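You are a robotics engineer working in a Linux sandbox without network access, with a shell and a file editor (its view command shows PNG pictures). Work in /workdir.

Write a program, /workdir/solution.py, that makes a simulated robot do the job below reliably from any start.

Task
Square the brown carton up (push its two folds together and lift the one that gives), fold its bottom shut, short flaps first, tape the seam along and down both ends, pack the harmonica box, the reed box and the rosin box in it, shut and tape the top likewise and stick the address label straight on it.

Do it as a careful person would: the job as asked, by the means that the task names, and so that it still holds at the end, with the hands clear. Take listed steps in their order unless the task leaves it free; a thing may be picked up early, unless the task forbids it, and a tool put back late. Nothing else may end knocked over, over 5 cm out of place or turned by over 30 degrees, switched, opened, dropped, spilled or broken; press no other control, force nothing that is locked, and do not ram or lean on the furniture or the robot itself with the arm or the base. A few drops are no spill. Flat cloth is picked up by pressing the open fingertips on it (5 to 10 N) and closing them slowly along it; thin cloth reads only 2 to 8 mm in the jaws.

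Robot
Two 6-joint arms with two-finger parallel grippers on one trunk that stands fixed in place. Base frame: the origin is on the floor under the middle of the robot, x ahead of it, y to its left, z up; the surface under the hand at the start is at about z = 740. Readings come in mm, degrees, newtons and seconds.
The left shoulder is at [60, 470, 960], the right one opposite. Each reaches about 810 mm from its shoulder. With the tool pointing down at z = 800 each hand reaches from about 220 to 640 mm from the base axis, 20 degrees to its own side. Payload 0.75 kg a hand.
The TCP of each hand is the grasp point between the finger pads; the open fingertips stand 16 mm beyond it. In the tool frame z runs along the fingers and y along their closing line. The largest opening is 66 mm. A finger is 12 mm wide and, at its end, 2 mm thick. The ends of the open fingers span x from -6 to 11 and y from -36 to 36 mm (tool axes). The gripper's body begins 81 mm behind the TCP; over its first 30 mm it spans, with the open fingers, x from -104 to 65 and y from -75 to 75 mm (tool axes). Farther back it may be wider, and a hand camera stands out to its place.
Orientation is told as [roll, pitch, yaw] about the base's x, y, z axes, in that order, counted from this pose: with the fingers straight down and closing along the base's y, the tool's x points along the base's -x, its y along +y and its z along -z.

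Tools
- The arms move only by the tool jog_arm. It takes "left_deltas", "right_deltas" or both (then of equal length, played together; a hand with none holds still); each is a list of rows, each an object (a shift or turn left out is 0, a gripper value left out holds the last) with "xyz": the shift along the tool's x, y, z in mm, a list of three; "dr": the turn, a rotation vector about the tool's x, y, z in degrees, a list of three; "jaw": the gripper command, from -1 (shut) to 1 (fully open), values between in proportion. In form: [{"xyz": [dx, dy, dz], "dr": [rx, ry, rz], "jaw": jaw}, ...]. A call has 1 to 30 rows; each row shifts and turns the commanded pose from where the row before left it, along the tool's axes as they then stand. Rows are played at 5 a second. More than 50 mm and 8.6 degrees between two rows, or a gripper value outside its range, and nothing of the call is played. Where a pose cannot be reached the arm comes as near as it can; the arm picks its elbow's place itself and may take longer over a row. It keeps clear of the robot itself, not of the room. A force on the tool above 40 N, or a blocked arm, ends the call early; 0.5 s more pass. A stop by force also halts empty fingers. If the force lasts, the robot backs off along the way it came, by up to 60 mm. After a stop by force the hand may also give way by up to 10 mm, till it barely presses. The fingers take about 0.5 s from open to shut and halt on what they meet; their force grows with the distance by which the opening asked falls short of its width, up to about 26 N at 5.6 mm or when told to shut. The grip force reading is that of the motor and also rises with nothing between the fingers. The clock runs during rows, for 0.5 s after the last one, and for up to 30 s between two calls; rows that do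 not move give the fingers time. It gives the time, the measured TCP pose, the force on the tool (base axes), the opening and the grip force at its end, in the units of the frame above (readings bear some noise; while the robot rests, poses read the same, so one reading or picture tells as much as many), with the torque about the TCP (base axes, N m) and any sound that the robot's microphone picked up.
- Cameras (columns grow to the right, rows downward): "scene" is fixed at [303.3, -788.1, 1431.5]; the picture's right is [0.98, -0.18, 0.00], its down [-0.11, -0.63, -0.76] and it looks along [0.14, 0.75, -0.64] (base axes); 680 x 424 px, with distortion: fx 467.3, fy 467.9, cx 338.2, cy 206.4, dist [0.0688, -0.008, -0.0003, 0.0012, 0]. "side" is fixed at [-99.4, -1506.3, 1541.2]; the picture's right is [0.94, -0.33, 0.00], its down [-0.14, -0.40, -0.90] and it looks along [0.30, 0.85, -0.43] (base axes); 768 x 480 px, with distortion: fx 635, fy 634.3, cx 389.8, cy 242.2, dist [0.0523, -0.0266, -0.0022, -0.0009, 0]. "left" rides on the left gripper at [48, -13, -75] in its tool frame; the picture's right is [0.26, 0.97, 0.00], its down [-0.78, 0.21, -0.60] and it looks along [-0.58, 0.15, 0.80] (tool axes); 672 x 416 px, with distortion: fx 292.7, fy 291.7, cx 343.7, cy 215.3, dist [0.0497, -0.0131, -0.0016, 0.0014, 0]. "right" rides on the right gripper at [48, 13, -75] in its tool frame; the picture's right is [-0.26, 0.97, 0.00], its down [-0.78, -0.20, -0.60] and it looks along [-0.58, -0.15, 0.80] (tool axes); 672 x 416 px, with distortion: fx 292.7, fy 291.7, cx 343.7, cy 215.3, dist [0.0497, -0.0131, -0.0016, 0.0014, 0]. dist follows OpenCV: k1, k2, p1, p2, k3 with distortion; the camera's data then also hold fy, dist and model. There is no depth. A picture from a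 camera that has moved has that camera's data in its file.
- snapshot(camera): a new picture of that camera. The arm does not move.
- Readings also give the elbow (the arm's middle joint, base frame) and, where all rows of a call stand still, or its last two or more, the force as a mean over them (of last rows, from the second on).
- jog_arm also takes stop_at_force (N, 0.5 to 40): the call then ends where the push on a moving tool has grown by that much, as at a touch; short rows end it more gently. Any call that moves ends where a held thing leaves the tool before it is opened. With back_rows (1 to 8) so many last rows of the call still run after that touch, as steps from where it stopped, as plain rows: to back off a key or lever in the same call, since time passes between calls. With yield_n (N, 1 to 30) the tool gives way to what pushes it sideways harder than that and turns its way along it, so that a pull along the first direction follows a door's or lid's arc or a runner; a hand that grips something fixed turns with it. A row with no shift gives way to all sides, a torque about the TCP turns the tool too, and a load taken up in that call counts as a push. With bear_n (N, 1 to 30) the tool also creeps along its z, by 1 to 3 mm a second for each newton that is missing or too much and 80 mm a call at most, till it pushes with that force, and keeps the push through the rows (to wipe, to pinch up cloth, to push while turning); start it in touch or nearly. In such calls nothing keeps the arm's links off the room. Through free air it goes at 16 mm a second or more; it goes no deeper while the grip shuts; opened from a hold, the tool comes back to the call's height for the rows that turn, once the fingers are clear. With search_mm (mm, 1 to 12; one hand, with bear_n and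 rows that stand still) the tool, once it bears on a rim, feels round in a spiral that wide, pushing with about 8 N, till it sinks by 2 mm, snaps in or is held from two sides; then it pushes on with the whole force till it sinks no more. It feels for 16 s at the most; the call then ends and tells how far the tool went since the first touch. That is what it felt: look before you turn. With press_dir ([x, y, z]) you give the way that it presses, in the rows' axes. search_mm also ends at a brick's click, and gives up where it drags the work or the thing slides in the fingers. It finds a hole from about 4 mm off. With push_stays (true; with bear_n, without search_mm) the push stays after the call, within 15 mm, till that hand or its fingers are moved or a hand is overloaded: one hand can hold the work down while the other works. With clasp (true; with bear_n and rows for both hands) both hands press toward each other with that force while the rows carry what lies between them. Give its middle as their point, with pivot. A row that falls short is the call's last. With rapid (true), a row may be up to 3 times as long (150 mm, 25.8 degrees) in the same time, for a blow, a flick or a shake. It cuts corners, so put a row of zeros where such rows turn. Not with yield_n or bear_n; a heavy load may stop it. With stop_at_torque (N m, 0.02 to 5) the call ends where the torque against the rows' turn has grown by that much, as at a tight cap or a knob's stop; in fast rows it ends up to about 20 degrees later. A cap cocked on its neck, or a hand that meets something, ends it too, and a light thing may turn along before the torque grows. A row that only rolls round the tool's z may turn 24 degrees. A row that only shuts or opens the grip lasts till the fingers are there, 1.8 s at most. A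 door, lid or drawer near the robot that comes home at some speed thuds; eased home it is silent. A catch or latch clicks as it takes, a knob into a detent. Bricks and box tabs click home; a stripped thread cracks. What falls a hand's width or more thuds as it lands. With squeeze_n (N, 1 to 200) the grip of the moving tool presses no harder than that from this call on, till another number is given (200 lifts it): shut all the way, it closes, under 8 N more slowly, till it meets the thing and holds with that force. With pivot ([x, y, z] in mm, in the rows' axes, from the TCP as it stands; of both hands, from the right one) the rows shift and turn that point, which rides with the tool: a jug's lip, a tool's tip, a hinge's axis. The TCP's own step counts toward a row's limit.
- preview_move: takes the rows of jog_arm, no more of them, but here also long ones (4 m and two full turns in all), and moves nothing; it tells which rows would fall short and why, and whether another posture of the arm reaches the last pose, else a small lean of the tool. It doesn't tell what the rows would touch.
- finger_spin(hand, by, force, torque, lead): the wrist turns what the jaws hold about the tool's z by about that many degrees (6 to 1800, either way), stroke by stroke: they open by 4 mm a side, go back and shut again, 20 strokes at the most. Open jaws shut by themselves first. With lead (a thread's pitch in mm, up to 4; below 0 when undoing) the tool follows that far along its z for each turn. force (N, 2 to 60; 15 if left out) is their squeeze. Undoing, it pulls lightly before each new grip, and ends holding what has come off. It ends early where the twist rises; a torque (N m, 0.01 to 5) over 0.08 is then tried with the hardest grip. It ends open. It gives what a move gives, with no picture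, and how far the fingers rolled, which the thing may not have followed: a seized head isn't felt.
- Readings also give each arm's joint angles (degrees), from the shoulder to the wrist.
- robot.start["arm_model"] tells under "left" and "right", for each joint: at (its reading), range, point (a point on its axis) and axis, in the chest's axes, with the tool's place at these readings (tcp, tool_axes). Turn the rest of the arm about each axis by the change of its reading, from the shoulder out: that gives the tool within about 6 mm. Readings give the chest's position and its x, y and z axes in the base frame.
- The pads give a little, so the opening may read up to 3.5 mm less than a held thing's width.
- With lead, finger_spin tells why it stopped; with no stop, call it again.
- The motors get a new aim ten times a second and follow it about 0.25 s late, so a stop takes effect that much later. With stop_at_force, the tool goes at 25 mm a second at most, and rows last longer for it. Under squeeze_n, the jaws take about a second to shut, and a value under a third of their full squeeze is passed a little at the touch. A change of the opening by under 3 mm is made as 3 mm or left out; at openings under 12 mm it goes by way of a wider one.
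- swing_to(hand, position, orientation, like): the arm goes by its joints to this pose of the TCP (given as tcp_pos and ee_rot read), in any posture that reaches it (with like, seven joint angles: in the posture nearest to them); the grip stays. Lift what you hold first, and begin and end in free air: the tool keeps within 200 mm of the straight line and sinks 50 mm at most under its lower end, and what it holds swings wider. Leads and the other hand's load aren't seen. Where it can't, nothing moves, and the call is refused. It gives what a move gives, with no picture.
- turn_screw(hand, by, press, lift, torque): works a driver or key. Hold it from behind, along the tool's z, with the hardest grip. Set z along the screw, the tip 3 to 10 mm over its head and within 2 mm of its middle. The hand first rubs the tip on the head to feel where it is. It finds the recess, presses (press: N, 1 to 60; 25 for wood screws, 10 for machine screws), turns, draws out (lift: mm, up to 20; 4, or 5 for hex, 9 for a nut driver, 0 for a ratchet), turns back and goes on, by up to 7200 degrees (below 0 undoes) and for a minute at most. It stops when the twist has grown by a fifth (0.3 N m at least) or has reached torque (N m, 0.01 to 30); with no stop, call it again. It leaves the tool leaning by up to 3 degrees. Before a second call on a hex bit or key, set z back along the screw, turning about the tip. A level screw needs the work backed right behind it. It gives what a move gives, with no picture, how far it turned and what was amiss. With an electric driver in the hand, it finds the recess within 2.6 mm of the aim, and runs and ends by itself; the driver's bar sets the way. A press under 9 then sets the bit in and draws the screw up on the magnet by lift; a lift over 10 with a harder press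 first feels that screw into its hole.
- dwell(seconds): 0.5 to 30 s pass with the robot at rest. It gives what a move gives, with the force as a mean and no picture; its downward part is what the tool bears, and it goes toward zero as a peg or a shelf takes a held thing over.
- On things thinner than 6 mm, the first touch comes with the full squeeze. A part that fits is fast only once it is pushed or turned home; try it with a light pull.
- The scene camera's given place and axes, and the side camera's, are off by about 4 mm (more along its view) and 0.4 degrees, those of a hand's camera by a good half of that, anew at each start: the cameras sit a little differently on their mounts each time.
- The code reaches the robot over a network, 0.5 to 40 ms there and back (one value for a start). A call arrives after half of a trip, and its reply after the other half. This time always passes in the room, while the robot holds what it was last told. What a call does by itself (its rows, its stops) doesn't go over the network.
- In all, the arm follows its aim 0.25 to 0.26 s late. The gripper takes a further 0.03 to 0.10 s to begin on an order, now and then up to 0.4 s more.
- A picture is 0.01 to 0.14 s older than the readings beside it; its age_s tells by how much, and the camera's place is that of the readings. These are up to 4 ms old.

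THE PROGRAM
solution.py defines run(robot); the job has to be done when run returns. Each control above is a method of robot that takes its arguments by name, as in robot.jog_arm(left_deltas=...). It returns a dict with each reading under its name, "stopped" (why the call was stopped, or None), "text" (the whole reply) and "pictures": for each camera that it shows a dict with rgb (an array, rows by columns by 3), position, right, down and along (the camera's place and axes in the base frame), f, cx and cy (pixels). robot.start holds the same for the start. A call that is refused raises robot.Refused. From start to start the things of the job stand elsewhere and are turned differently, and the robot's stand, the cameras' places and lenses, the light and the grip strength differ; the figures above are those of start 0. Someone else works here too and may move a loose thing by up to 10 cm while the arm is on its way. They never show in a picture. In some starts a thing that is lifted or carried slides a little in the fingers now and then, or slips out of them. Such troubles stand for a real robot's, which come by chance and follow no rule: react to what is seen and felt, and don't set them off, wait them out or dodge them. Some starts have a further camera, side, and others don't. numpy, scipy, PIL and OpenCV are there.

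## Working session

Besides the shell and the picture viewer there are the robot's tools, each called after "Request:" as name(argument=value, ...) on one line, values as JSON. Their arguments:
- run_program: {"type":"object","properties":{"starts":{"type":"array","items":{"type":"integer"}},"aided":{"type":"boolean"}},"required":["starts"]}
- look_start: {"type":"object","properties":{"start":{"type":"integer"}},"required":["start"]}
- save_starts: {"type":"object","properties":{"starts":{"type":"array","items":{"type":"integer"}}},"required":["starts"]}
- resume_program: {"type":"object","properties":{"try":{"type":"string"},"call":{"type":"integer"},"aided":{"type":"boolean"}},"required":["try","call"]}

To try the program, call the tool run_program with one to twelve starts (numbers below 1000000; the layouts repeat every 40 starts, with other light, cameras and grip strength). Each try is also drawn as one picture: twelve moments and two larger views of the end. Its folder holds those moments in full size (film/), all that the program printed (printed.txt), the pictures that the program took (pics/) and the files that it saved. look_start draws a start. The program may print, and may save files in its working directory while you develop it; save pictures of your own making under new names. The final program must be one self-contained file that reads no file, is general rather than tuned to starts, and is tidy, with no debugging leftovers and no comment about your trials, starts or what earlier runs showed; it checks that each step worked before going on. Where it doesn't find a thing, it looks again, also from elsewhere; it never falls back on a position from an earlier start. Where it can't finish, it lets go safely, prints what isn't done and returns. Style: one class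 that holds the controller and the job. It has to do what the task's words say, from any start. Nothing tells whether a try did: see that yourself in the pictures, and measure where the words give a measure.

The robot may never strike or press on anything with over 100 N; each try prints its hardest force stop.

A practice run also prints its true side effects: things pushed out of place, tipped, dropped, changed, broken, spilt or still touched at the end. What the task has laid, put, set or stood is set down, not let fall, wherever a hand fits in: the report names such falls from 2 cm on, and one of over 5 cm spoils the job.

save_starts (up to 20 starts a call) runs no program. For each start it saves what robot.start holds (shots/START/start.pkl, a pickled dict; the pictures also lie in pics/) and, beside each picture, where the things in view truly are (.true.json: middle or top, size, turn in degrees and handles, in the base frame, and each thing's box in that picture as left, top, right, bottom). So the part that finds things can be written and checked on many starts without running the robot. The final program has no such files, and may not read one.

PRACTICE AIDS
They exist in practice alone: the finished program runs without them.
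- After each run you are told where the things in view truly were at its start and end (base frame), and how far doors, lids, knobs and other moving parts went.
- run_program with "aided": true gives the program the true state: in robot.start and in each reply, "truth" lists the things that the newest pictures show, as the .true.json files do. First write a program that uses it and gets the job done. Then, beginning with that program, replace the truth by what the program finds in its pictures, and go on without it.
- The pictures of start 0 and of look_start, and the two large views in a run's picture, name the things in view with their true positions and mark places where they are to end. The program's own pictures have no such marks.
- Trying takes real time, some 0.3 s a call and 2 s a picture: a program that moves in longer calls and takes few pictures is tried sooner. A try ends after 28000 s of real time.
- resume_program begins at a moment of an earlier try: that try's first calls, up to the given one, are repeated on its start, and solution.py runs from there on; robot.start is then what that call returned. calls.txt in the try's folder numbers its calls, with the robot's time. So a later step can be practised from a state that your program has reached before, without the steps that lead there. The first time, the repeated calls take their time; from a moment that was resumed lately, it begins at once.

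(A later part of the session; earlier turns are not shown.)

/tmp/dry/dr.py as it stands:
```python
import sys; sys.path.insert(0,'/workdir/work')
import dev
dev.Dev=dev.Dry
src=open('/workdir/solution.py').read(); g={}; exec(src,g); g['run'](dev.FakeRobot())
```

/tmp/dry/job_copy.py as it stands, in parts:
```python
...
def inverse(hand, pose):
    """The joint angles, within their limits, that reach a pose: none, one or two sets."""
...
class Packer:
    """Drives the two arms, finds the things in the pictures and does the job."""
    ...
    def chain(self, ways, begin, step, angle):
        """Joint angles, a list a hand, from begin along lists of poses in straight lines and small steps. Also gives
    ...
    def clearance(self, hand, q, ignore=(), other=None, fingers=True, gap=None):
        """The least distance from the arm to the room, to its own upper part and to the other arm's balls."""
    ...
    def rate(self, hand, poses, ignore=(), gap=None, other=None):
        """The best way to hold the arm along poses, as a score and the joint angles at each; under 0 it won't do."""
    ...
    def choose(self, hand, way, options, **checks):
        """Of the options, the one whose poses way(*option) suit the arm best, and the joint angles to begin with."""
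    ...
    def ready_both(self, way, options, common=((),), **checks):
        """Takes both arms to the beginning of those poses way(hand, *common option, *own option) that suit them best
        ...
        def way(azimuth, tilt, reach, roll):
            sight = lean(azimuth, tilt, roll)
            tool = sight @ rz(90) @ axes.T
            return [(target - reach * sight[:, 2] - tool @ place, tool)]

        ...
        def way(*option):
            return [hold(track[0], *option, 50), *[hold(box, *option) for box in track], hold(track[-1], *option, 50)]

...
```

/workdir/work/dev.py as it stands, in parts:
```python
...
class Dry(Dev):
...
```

```bash
cd /workdir; cat >> work/dev.py <<'E'
def why(b,hand,poses,ignore=('carton',),other=None,gap=None):
    out=[]
    if not all(inverse(hand,p) for p in poses): return 'unreach %s'%[i for i,p in enumerate(poses) if not inverse(hand,p)]
    for first in inverse(hand,poses[0]):
        f=b.chain({hand:poses[1:]},{hand:first},60,15)
        if not f: out.append('jump'); continue
        P=np.array(f[0][hand]); names=list(b.room)
        cl={n:min(b.clearance(hand,q,[m for m in names if m!=n],None,False,gap) for q in P) for n in names if n not in ignore}
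        cl['self']=min(b.clearance(hand,q,names,None,False,gap) for q in P)-.01
        if other is not None: cl['other']=min(b.clearance(hand,q,names,other,False,gap) for q in P)
        n=min(cl,key=cl.get)
        out.append('q4 %d..%d q5 %d..%d q6 %d..%d q3>%d q2<%d %s %d first %d'%(P[:,3].min(),P[:,3].max(),P[:,4].min(),P[:,4].max(),P[:,5].min(),P[:,5].max(),P[:,2].min(),P[:,1].max(),n,cl[n],b.clearance(hand,first,(),other,True,gap)))
    return out
def _choose(s,hand,way,options,**k):
    options=list(options)
    try: return Packer.choose(s,hand,way,options,**k)
    except RuntimeError:
        if not s.quiet:
            for o in sorted(options,key=lambda o:-s.rate(hand,way(*o),**k)[0])[:6]: print('  ',hand,o,why(s,hand,way(*o),**{'ignore':(),**k}))
        raise
Dry.choose=_choose
def _both(s,way,options,common=((),),**k):
    try: return Packer.ready_both(s,way,options,common,**k)
    except RuntimeError:
        if not s.quiet:
            for hand in HANDS:
                for o in sorted([(*c,*o) for c in common for o in options[hand]],key=lambda o:-s.rate(hand,way(hand,*o),**k)[0])[:4]: print('  ',hand,o,why(s,hand,way(hand,*o),**k))
        raise
Dry.ready_both=_both
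E
cd /tmp/dry; python3 dr.py 2>&1 | head -12
```

```text
   left chooses (45, -90) score 11
   left chooses (-1, 60, -90) score 17
   right chooses (90, 35, 90) score -0
   right (90, 35, 90) ['q4 8..16 q5 10..19 q6 70..77 q3>117 q2<14 other -100 first -100', 'q4 -171..-163 q5 -19..-10 q6 -109..-102 q3>117 q2<14 other -100 first -100']
   right (90, 35, 180) ['q4 8..14 q5 10..19 q6 161..168 q3>117 q2<14 other -100 first -100', 'q4 -171..-165 q5 -19..-10 q6 -18..-11 q3>117 q2<14 other -100 first -100']
   right (90, 35, 0) ['q4 7..13 q5 11..20 q6 -17..-11 q3>116 q2<14 other -100 first -100', 'q4 -172..-166 q5 -20..-11 q6 162..168 q3>116 q2<14 other -100 first -100']
   right (90, 35, -90) ['q4 7..14 q5 10..19 q6 -107..-100 q3>117 q2<14 other -100 first -100', 'q4 -172..-165 q5 -19..-10 q6 72..79 q3>117 q2<14 other -100 first -100']
   right (90, 20, 180) ['q4 2..2 q5 33..42 q6 174..174 q3>104 q2<18 other -100 first -100']
   right (90, 20, 0) ['q4 2..2 q5 34..43 q6 -5..-5 q3>103 q2<18 other -100 first -100']
Traceback (most recent call last):
  File "/tmp/dry/dr.py", line 4, in <module>
    src=open('/workdir/solution.py').read(); g={}; exec(src,g); g['run'](dev.FakeRobot())
```

```bash
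cd /workdir; ls; ls work work/src; wc -l work/src/*
```

```text
pics
runs
shots
solution.py
start0
work
work:
__pycache__
base.py
bot.py
bot_old.py
build.sh
c1.png
c2.png
c3.png
cal1.py
cal2.py
cal3.py
dev.py
edge.py
film.py
geo.pkl
gunx.py
lay.py
lg
m1.png
m2.png
maps.py
mont.py
rect.py
sag.py
sq.py
src
top40.py
tr.py
trk.py

work/src:
00_head.py
10_geom.py
20_ctl.py
50_square.py
52_stand.py
55_clasp.py
58_pack.py
60_fold.py
70_tape.py
80_label.py
   31 work/src/00_head.py
  199 work/src/10_geom.py
  305 work/src/20_ctl.py
   79 work/src/50_square.py
   36 work/src/52_stand.py
   54 work/src/55_clasp.py
   64 work/src/58_pack.py
   82 work/src/60_fold.py
   74 work/src/70_tape.py
   24 work/src/80_label.py
  948 total
```

```bash
cd /workdir; cat work/src/00_head.py work/src/10_geom.py
```

```text
"""Squares a flat carton, tapes its bottom, packs three boxes, tapes its top and labels it."""
import itertools
import math
from types import SimpleNamespace

import cv2
import numpy as np
from scipy.optimize import least_squares
from scipy.sparse.csgraph import dijkstra
from scipy.spatial.transform import Rotation

# Lengths are in mm, angles in degrees. A pose is a pair (position, axes as columns).
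TABLE = 740.0
LEFT, RIGHT = HANDS = ("left", "right")
SIDE = {LEFT: -1, RIGHT: 1}
SHOULDER = {LEFT: np.array([60.0, 470, 960]), RIGHT: np.array([60.0, -470, 960])}
UPPER_ARM, FOREARM, HAND, ELBOW_OFFSET = 305.9, 300.0, 199.8, 11.31
LIMITS = np.array([[-175.0, 175], [-104, 70], [2, 178], [-175, 175], [-105, 126], [-175, 175]])
FRICTION_LAG = np.array([0.27, 0.5, 0.48, 0.15, 0.15, 0.33])
SOFTNESS = np.array([0.8, 0.32, 0.31, 0.7, 0.4, 2.5])  # degrees that a joint gives for each N m
FLANGE = np.array([[0.0, 0, 1], [0, 1, 0], [-1, 0, 0]])
DOWN = np.diag([-1.0, 1, -1])
UP = np.array([0.0, 0, 1])
OPENING = 66.0
# Half sizes of the squared carton: along its seam, across it, up its walls and up to the edges of its open flaps.
LENGTH, BREADTH, WALL, TALL = 123.5, 88.5, 50.5, 137.0
ITEMS = {"reed box": (85, 52, 26), "harmonica box": (115, 40, 30), "rosin box": (55, 45, 28)}
# The tape gun in its own frame, x from its handle to its nose: its roller's middle, and all of it as balls.
ROLLER = np.array([141.5, -49.5, 0])
GUN = np.array([(x, -16.5, 0, 19) for x in (-140, -110, -80)] + [(38, 9.5, 0, 58), (100, -30, 0, 32), (141.5, -49.5, 0, 27)])
GUN_BOXES = (((-84, -16.5, -7), (138, 24, 44)), ((38, 9.5, 0), (104, 104, 54)), ((118, -28, 0), (72, 68, 58)))


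def vec(*values):
    return np.array(values, float)


def unit(v):
    return np.asarray(v, float) / np.linalg.norm(v)


def sin(angle):
    return math.sin(math.radians(angle))


def cos(angle):
    return math.cos(math.radians(angle))


def wrap(angle, period=360):
    return (angle + period / 2) % period - period / 2


def heading(v):
    return math.degrees(math.atan2(v[1], v[0]))


def rx(a):
    return np.array([[1, 0, 0], [0, cos(a), -sin(a)], [0, sin(a), cos(a)]])


def ry(a):
    return np.array([[cos(a), 0, sin(a)], [0, 1, 0], [-sin(a), 0, cos(a)]])


def rz(a):
    return np.array([[cos(a), -sin(a), 0], [sin(a), cos(a), 0], [0, 0, 1]])


def turn(rotvec):
    return cv2.Rodrigues(np.radians(np.asarray(rotvec, float)))[0]


def turn_between(a, b):
    """The rotation vector that takes axes a to axes b, told in a."""
    return np.degrees(Rotation.from_matrix(a.T @ b).as_rotvec())


def lean(azimuth, tilt, roll=0):
    """Tool axes that point down, leaned by tilt toward azimuth and rolled about the fingers."""
    return rz(azimuth) @ ry(-tilt) @ DOWN @ rz(roll)


def tip_at(point, axes):
    """The pose that puts the shut fingertips over a point, their lowest corner at its height."""
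    low = min(axes[2] @ vec(x, y, 16) for x in (-5, 9) for y in (-2, 2))
    middle = axes @ vec(2, 0, 16)
    return np.asarray(point, float) - vec(middle[0], middle[1], low), axes


def touching(point, axes, toward):
    """The pose in which the shut fingertips, coming toward a face, meet it at a point."""
    corner = vec(2, 0, 16) + np.clip(5 * axes.T @ toward, -1, 1) * (7, 2, 0)
    return point - axes @ corner, axes


def give(hand, q, force, point):
    """How far the soft joints turn under a force on a point of the tool."""
    (tcp, axes), elbow, wrist, joints = linkage(hand, q)
    levers = tcp + axes @ point - np.array([SHOULDER[hand]] * 2 + [elbow] + [wrist] * 3)
    return SOFTNESS * np.sum(np.cross(levers / 1000, force) * joints, axis=1)


def pressing(hand, pose, force, point=(0, 0, 16)):
    """The pose to aim at so that the soft arm, held at this pose, pushes with this force at a point of the tool."""
    for q in inverse(hand, pose):
        return forward(hand, q + give(hand, q, force, point))
    return pose


def shifted(pose, by):
    return pose[0] + by, pose[1]


def backed(pose, by):
    """The pose drawn back along the fingers."""
    return shifted(pose, -by * pose[1][:, 2])


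def placed(frame, pose):
    """A pose that is told in a frame, in the frame's own terms."""
    return frame[0] + frame[1] @ pose[0], frame[1] @ pose[1]


def seen_from(frame, pose):
    """A pose as it is told in a frame."""
    return (pose[0] - frame[0]) @ frame[1], frame[1].T @ pose[1]


def camera_pose(picture):
    axes = np.column_stack([picture["right"], picture["down"], picture["along"]])
    return vec(*picture["position"]), Rotation.from_matrix(axes).as_matrix()


def linkage(hand, q):
    """TCP pose, elbow, wrist and the axes of the six joints."""
    s = SIDE[hand]
    waist = rz(s * q[0])
    elbow = SHOULDER[hand] + UPPER_ARM * (waist @ ry(q[1] + ELBOW_OFFSET))[:, 2]
    fore = waist @ ry(q[1] + q[2] - 90)
    wrist = elbow + FOREARM * fore[:, 0]
    bent = fore @ rx(s * q[3]) @ ry(q[4])
    axes = bent @ rx(s * q[5]) @ FLANGE
    joints = [s * UP, waist[:, 1], waist[:, 1], s * fore[:, 0], bent[:, 1], s * bent[:, 0]]
    return (wrist + HAND * axes[:, 2], axes), elbow, wrist, joints


def forward(hand, q):
    return linkage(hand, q)[0]


def inverse(hand, pose):
    """The joint angles, within their limits, that reach a pose: none, one or two sets."""
    s = SIDE[hand]
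    w = pose[0] - HAND * pose[1][:, 2] - SHOULDER[hand]
    reach, out = np.linalg.norm(w), math.hypot(w[0], w[1])
    if not 120 < reach < UPPER_ARM + FOREARM - 1:
        return []
    upper = math.degrees(math.atan2(out, w[2])
                         - math.acos((UPPER_ARM ** 2 + reach ** 2 - FOREARM ** 2) / (2 * UPPER_ARM * reach)))
    slope = math.degrees(math.atan2(UPPER_ARM * cos(upper) - w[2], out - UPPER_ARM * sin(upper)))
    m = (rz(heading(w)) @ ry(slope)).T @ pose[1] @ FLANGE.T
    bend = math.degrees(math.acos(min(1, max(-1, m[0, 0]))))
    first, last = heading((-m[2, 0], m[1, 0])), heading((m[0, 2], m[0, 1]))
    arm = (s * heading(w), upper - ELBOW_OFFSET, slope + 90 - upper + ELBOW_OFFSET)
    both = (vec(*arm, s * first, bend, s * last), vec(*arm, s * wrap(first + 180), -bend, s * wrap(last + 180)))
    return [q for q in both if slack(q) >= 0]


def slack(q):
    """How far the joints are from their limits."""
    return min((q - LIMITS[:, 0]).min(), (LIMITS[:, 1] - q).min())


def legs(a, b):
    """The way between two sets of joint angles, split so that the forearm doesn't roll while the wrist is straight."""
    if a[4] * b[4] >= 0:
        return [(a, b)]
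    straight = a + (b - a) * a[4] / (a[4] - b[4])
    first, last = (straight + (end - straight) * min(1, 12 / abs(end[4])) * (1, 1, 1, 0, 1, 1) for end in (a, b))
    return [(a, first), (first, last), (last, b)]


def strides(hand, a, b):
    """Joint angles from a to b in steps that fit a row."""
    tcps = np.array([forward(hand, q)[0] for q in np.linspace(a, b, 5)])
    d = np.abs(b - a)
    n = math.ceil(max(4 * np.linalg.norm(np.diff(tcps, axis=0), axis=1).max() / 35,
                      (d[0] + abs((b - a)[1:3].sum()) + d[3:].sum()) / 8, d.max() / 7, 1))
    return list(np.linspace(a, b, n + 1)[1:])


def sag(hand, q):
    """How far the arm's own weight bends each of its soft joints."""
    (tcp, axes), elbow, wrist, joints = linkage(hand, q)
    mass = tcp - axes @ vec(30, 0, 100)
    arms = [(elbow + wrist + mass) / 3 - SHOULDER[hand], (wrist + mass) / 2 - elbow] + [mass - wrist] * 3
    levers = [(j[1] * a[0] - j[0] * a[1]) / 1000 for j, a in zip(joints[1:], arms)]
    return vec(0, *levers) * (0, 3.0, 2.1, 4.5, 2.2, 2.5)


def distance(a, b):
    """The least distance between two sets of balls (x, y, z, radius)."""
    return (np.linalg.norm(a[:, None, :3] - b[:, :3], axis=2) - a[:, 3:] - b[:, 3]).min()


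def part(ways, first, last=None):
    return {hand: poses[first:last] for hand, poses in ways.items()}


def block(middle, size, yaw=0):
    """An obstacle, which is a list of upright boxes."""
    return [(vec(*middle), rz(yaw), vec(*size) / 2)]


def blocks(frame, *boxes):
    """An obstacle made of boxes (middle, size) that are told in a frame."""
    return [(frame[0] + frame[1] @ middle, frame[1], vec(*size) / 2) for middle, size in boxes]


def lattice(xs, ys, zs, radius=4):
    return [(*p, radius) for p in itertools.product(xs, ys, zs)]


# The gripper as balls (x, y, z, radius) in the tool frame.
GRIPPER = np.array(
    lattice((-16, 16), np.linspace(-72, 72, 7), (-77, -96)) + lattice((-113, -88, -64), (-20, 20), (-97, -134))
    + lattice((48, 62), (-28, 0, 28), (-74, -89)) + lattice((-24, 26), (-26, 26), (-48,))
    + lattice((-8,), (0,), (-112,), 34) + lattice((0,), (0,), (-145, -175, -205), 37), float)
FINGER = np.array([(2, 1, 10, 6), (2, 5, -6, 11), (2, 11, -26, 17)], float)
```

```bash
cd /workdir; cat work/src/20_ctl.py
```

```text
class Packer:
    """Drives the two arms, finds the things in the pictures and does the job."""

    def __init__(self, robot):
        self.robot = robot
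        self.last = dict(robot.start)
        self.random = np.random.default_rng(0)
        self.offset = {h: np.zeros(6) for h in HANDS}  # true joint angles minus read ones
        self.bias = {h: np.zeros(6) for h in HANDS}  # where the joints rest beyond what sag() tells
        self.play = {h: np.zeros(6) for h in HANDS}  # the way each joint last moved
        self.burden = {h: (0, np.zeros(3)) for h in HANDS}  # the weight that a hand carries, and its middle
        self.aimed = {h: self.joints(h) for h in HANDS}
        self.command = {h: forward(h, self.drive(h, self.aimed[h], 0)) for h in HANDS}
        self.anchored = {h: False for h in HANDS}  # whether the robot is known to hold self.command
        self.load = {h: np.zeros((0, 4)) for h in HANDS}  # what a hand carries, as balls
        self.mount = {h: seen_from(self.pose(h), camera_pose(robot.start["pictures"][h])) for h in HANDS}
        self.room = {"table": block((500, 0, TABLE - 200), (2000, 3000, 400)),
                     "shelf": block((-100, 0, 690), (566, 1300, 288)),
                     "wall": block((500, 900, 1000), (3000, 500, 2000))}

    # ---- Moving the arms

    def call(self, name, **arguments):
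        reply = getattr(self.robot, name)(**arguments)
        self.last.update(reply)
        return reply

    def joints(self, hand):
        return np.delete(vec(*self.last[hand + "_joint angles"]), 2) + self.offset[hand]

    def pose(self, hand):
        """Where the tool is: its reading, corrected by the joints' offsets."""
        q = self.joints(hand)
        (p0, axes0), (p1, axes1) = forward(hand, q - self.offset[hand]), forward(hand, q)
        roll, pitch, yaw = self.last[hand + "_ee_rot"]
        return self.last[hand + "_tcp_pos"] + p1 - p0, axes1 @ axes0.T @ rz(yaw) @ ry(pitch) @ rx(roll) @ DOWN

    def goal(self, hand):
        return forward(hand, self.aimed[hand])

    def miss(self, hand):
        """How far something keeps the tool from its goal."""
        return self.pose(hand)[0] - self.goal(hand)[0]

    def gap(self, hand):
        return self.last[hand + "_finger_gap"]

    def drive(self, hand, q, play):
        """The joint command under which the arm comes to rest at q."""
        weight, middle = self.burden[hand]
        return (q - self.offset[hand] - self.bias[hand] - sag(hand, q) + FRICTION_LAG * play
                + give(hand, q, weight * UP, middle))

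    def play_joints(self, paths, hold=0, **options):
        """Plays equally long lists of joint angles, one a hand. Raises if the robot stops them."""
        paths = {h: list(qs) + [qs[-1]] * hold for h, qs in paths.items()}
        for first in range(0, len(next(iter(paths.values()))), 30):
            rows = {}
            for hand, qs in paths.items():
                rows[hand + "_deltas"] = []
                for q in qs[first:first + 30]:
                    self.play[hand] = np.clip(self.play[hand] + (q - self.aimed[hand]) * 4, -1, 1)
                    (p0, axes0), (p1, axes1) = self.command[hand], forward(hand, self.drive(hand, q, self.play[hand]))
                    rows[hand + "_deltas"].append({"xyz": (axes0.T @ (p1 - p0)).tolist(),
                                                   "dr": turn_between(axes0, axes1).tolist()})
                    self.command[hand], self.aimed[hand] = (p1, axes1), q
            try:
                stopped = self.call("jog_arm", **rows, **options)["stopped"]
            except self.robot.Refused as refusal:
                stopped = str(refusal)
            if stopped:
                for hand in paths:
                    self.aimed[hand], self.play[hand], self.anchored[hand] = self.joints(hand), np.zeros(6), False
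                    self.command[hand] = forward(hand, self.drive(hand, self.aimed[hand], 0))
                raise RuntimeError("a move was stopped: " + stopped)

    def chain(self, ways, begin, step, angle):
        """Joint angles, a list a hand, from begin along lists of poses in straight lines and small steps. Also gives
        the places of the poses in these lists. None where a pose can't be reached without a jump."""
        paths, marks = {h: [begin[h]] for h in ways}, [0]
        for k in range(len(next(iter(ways.values())))):
            starts = {h: forward(h, paths[h][-1]) for h in ways}
            moves = {h: (ways[h][k][0] - p, turn_between(axes, ways[h][k][1])) for h, (p, axes) in starts.items()}
            full = 1 / math.ceil(max(max(np.linalg.norm(d) / step, np.linalg.norm(w) / angle, 1) - 1e-6
                                     for d, w in moves.values()))
            done, stride = 0, full
            while done < 1 - 1e-6:
                share, found = min(done + stride, 1), {}
                for h, (p, axes) in starts.items():
                    pose = p + share * moves[h][0], axes @ turn(share * moves[h][1])
                    found[h] = next((q for q in inverse(h, pose) if np.abs(q - paths[h][-1]).max() < 2 * angle + 4), None)
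                if any(q is None for q in found.values()):
                    stride /= 2
                    if stride < full / 10:
                        return None
                    continue
                done, stride = share, min(2 * stride, full)
                for h in ways:
                    paths[h].append(found[h])
            marks.append(len(paths[h]) - 1)
        return paths, marks

    def follow(self, ways, step=20, angle=5, **options):
        """Takes one hand or both along lists of poses in straight lines."""
        found = self.chain(ways, self.aimed, step, angle)
        if not found:
            raise RuntimeError("a pose is out of reach")
        self.play_joints({h: path[1:] for h, path in found[0].items()}, **options)

    def go(self, hand, *poses, **options):
        self.follow({hand: poses}, **options)

    def nudge(self, hand, by, **options):
        self.go(hand, shifted(self.goal(hand), by), **options)

    def settle(self, poses, rounds=2, limit=20):
        """Brings the tools' points to these poses against light loads, by aiming beyond them."""
        for _ in range(rounds):
            beyond = {h: self.goal(h)[0] - self.pose(h)[0] for h in poses}
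            if max(np.linalg.norm(self.pose(h)[0] - pose[0]) for h, pose in poses.items()) < 1:
                break
            self.follow({h: [shifted(pose, np.clip(beyond[h], -limit, limit))] for h, pose in poses.items()}, step=6, hold=1)

    def grip(self, gaps, **options):
        """Sets the opening of one hand or both."""
        self.call("jog_arm", **{h + "_deltas": [{"jaw": 2 * g / OPENING - 1}] * 3 for h, g in gaps.items()}, **options)

    def learn(self, hand):
        """In free air: takes what the arm is off its goal into the next commands."""
        self.bias[hand] += 0.6 * np.clip(self.joints(hand) - self.aimed[hand], -3, 3)

    def swing(self, hand, target):
        """In free air: moves the arm by its joints, and so sets its command outright, which rows only add to."""
        q = self.drive(hand, target, self.play[hand])
        position, axes = forward(hand, q)
        angles = Rotation.from_matrix(axes @ DOWN.T).as_euler("xyz", degrees=True)
        try:
            reply = self.call("swing_to", hand=hand, position=position.tolist(), orientation=angles.tolist(),
                              like=np.insert(q, 2, 0).tolist())
        except self.robot.Refused as refusal:
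            self.note("swing refused", refusal)
            return False
        self.aimed[hand], self.command[hand], self.anchored[hand] = target, (position, axes), not reply["stopped"]
        return True

    def adopt(self, hand):
        """Goes on from where the arm is, after it has failed to follow."""
        self.aimed[hand], self.play[hand], self.anchored[hand] = self.joints(hand), np.zeros(6), False
        if not self.swing(hand, self.aimed[hand]):
            raise RuntimeError(f"the {hand} arm doesn't follow")

    # ---- Keeping clear of things

    def balls(self, hand, q, gap=None):
        """The arm and what it carries as balls (x, y, z, radius) in the base frame."""
        (tcp, axes), elbow, wrist, _ = linkage(hand, q)
        finger = FINGER + (0, (self.gap(hand) if gap is None else gap) / 2, 0, 0)
        tool = np.vstack([finger, finger * (1, -1, 1, 1), GRIPPER, self.load[hand]])
        tool[:, :3] = tcp + tool[:, :3] @ axes.T
        links = np.vstack([np.linspace(wrist, elbow, 7), np.linspace(elbow, SHOULDER[hand], 6)[1:]])
        return np.vstack([tool, np.column_stack([links, np.full(len(links), 45)])])

    def clearance(self, hand, q, ignore=(), other=None, fingers=True, gap=None):
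        """The least distance from the arm to the room, to its own upper part and to the other arm's balls."""
        balls = self.balls(hand, q, gap)[0 if fingers else 2 * len(FINGER):]
        nearest = []
        for name, boxes in self.room.items():
            for middle, axes, half in () if name in ignore else boxes:
                out = np.abs((balls[:, :3] - middle) @ axes) - half
                depth = np.linalg.norm(np.maximum(out, 0), axis=1) + np.minimum(out.max(axis=1), 0)
                nearest.append((depth - balls[:, 3]).min())
        column = [(*SHOULDER[h][:2], z, 85) for h in HANDS for z in (860, 930)]
        nearest.append(distance(balls[:-12], np.vstack([balls[-5:], column])) - 10)
        if other is not None:
            nearest.append(distance(balls, other) - 10)
        return min(nearest)

    def other_arm(self, hand):
        other = LEFT if hand == RIGHT else RIGHT
        return self.balls(other, self.aimed[other])

    def route(self, hand, target):
        """The legs, as pairs of joint angles, of a way through free air to target."""
        start, other = self.aimed[hand], self.other_arm(hand)
        ends = [(forward(hand, q)[0], self.clearance(hand, q, other=other) - 3) for q in (start, target)]

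        def clear(q):
            tcp = forward(hand, q)[0]
            need = min([30] + [room + 0.15 * np.linalg.norm(tcp - place) for place, room in ends])
            return self.clearance(hand, q, other=other) >= need

        def free(a, b):
            path = [q for leg in legs(a, b) for q in strides(hand, *leg)]
            return all(clear(q) for q in path[3::4]) and all(clear(q) for q in path)

        def exits(q):
            poses = [shifted(backed(forward(hand, q), back), rise * UP) for back, rise in ((0, 60), (50, 30), (0, 150), (80, 100))]
            return ([c for pose in poses for c in inverse(hand, pose) if np.abs(c - q).max() < 60]
                    + [vec(q[0], -15, 110, *q[3:]), vec(15, -25, 115, *q[3:])])

        nodes, fresh, known = [start, target], exits(start) + exits(target), {}
        for spread in np.linspace(1, 3, 6):
            nodes += [q for q in fresh if slack(q) > 5 and abs(q[4]) > 14 and clear(q)]
            costs = np.array([[20 + np.abs((b - a) * (2, 2, 1.5, 1, 1, 0.7)).max() + 60 * (a[4] * b[4] < 0) for b in nodes]
                              for a in nodes])
            while True:
                for edge, fine in known.items():
                    costs[edge] *= fine
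                before = dijkstra(costs, indices=0, return_predecessors=True)[1]
                if before[1] < 0:
                    break
                edges = [(before[1], 1)]
                while edges[0][0]:
                    edges.insert(0, (before[edges[0][0]], edges[0][0]))
                for i, j in edges:
                    if (i, j) not in known:
                        known[i, j] = known[j, i] = free(nodes[i], nodes[j])
                    if not known[i, j]:
                        break
                else:
                    return [leg for i, j in edges for leg in legs(nodes[i], nodes[j])]
            fresh = [start + self.random.random() * (target - start) + vec(0, -12, -8, 0, 0, 0)
                     + spread * self.random.normal(0, (12, 12, 12, 25, 25, 25)) for _ in range(25)]
        raise RuntimeError(f"the {hand} arm finds no free way")

    def travel(self, hand, target):
        """Takes the arm through free air to these joint angles."""
        for _ in range(3):
            for straightens, group in itertools.groupby(self.route(hand, target), lambda leg: leg[0][4] * leg[1][4] < 0):
                path = [q for leg in group for q in strides(hand, *leg)]
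                if not (straightens and self.swing(hand, path[-1])):
                    self.play_joints({hand: path})
                if np.abs(self.joints(hand) - path[-1]).max() > 12:
                    self.note("astray", self.joints(hand), path[-1])
                    self.adopt(hand)
                    break
            else:
                if not self.anchored[hand]:
                    self.swing(hand, target)
                self.learn(hand)
                return
        raise RuntimeError(f"the {hand} arm doesn't get where it is sent")

    def rate(self, hand, poses, ignore=(), gap=None, other=None):
        """The best way to hold the arm along poses, as a score and the joint angles at each; under 0 it won't do."""
        best = (-1000, None)
        if not all(inverse(hand, pose) for pose in poses):
            return best
        for first in inverse(hand, poses[0]):
            found = self.chain({hand: poses[1:]}, {hand: first}, 60, 15)
            if not found:
                continue
            path = found[0][hand]
            ease = min(min(slack(q) - 4, abs(q[4]) - 10, (q[2] - 26) * 0.7) for q in path)
            if ease > 0:
                room = min(self.clearance(hand, q, ignore, other, False, gap) for q in path)
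                ease = min(ease, room - 3, self.clearance(hand, first, (), other, True, gap) - 5)
            score = ease if ease < 0 else min(ease, 25) + 10 / (1 + np.abs(first - self.aimed[hand]).max() / 100)
            best = max(best, (score, [path[k] for k in found[1]]), key=lambda entry: entry[0])
        return best

    def choose(self, hand, way, options, **checks):
        """Of the options, the one whose poses way(*option) suit the arm best, and the joint angles to begin with."""
        rated = [(*self.rate(hand, way(*option), **checks), option) for option in options]
        score, path, option = max(rated, key=lambda entry: entry[0])
        self.note(hand, "chooses", option, "score %.0f" % score)
        if score < 0:
            raise RuntimeError(f"the {hand} hand has no room or reach for the next move")
        return option, path[0]

    def ready_both(self, way, options, common=((),), **checks):
        """Takes both arms to the beginning of those poses way(hand, *common option, *own option) that suit them best
        and keep them apart, and gives these."""
        def rated(hand, shared):
            entries = [(*self.rate(hand, way(hand, *shared, *own), **checks), (*shared, *own)) for own in options[hand]]
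            return [(score, path, option, [self.balls(hand, q) for q in path])
                    for score, path, option in sorted(entries, key=lambda entry: -entry[0])[:8] if score >= 0]

        def merit(pair):
            room = min(distance(a, b) for a, b in zip(pair[0][3], pair[1][3]))
            return min(pair[0][0], pair[1][0], room - 5) + 0.01 * (pair[0][0] + pair[1][0])

        pairs = [pair for shared in common for pair in itertools.product(rated(LEFT, shared), rated(RIGHT, shared))]
        best = max(pairs, key=merit, default=None)
        if best is None or merit(best) < 0:
            raise RuntimeError("the two hands have no room or reach for the next move")
        self.note("both choose", best[0][2], best[1][2], "score %.0f" % merit(best))
        for hand, entry in zip(HANDS, best):
            self.travel(hand, entry[1][0])
        return {hand: way(hand, *entry[2]) for hand, entry in zip(HANDS, best)}

    def look(self, hand, target, views):
        """Points a hand's camera at target from the best of views: azimuth, tilt and distance of its line of sight."""
        place, axes = self.mount[hand]

        def way(azimuth, tilt, reach, roll):
            sight = lean(azimuth, tilt, roll)
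            tool = sight @ rz(90) @ axes.T
            return [(target - reach * sight[:, 2] - tool @ place, tool)]

        _, q = self.choose(hand, way, [(*view, roll) for view in views for roll in (0, 45, -45, 90, -90, 180)], other=self.other_arm(hand))
        self.travel(hand, q)
        return self.call("snapshot", camera=hand)
```

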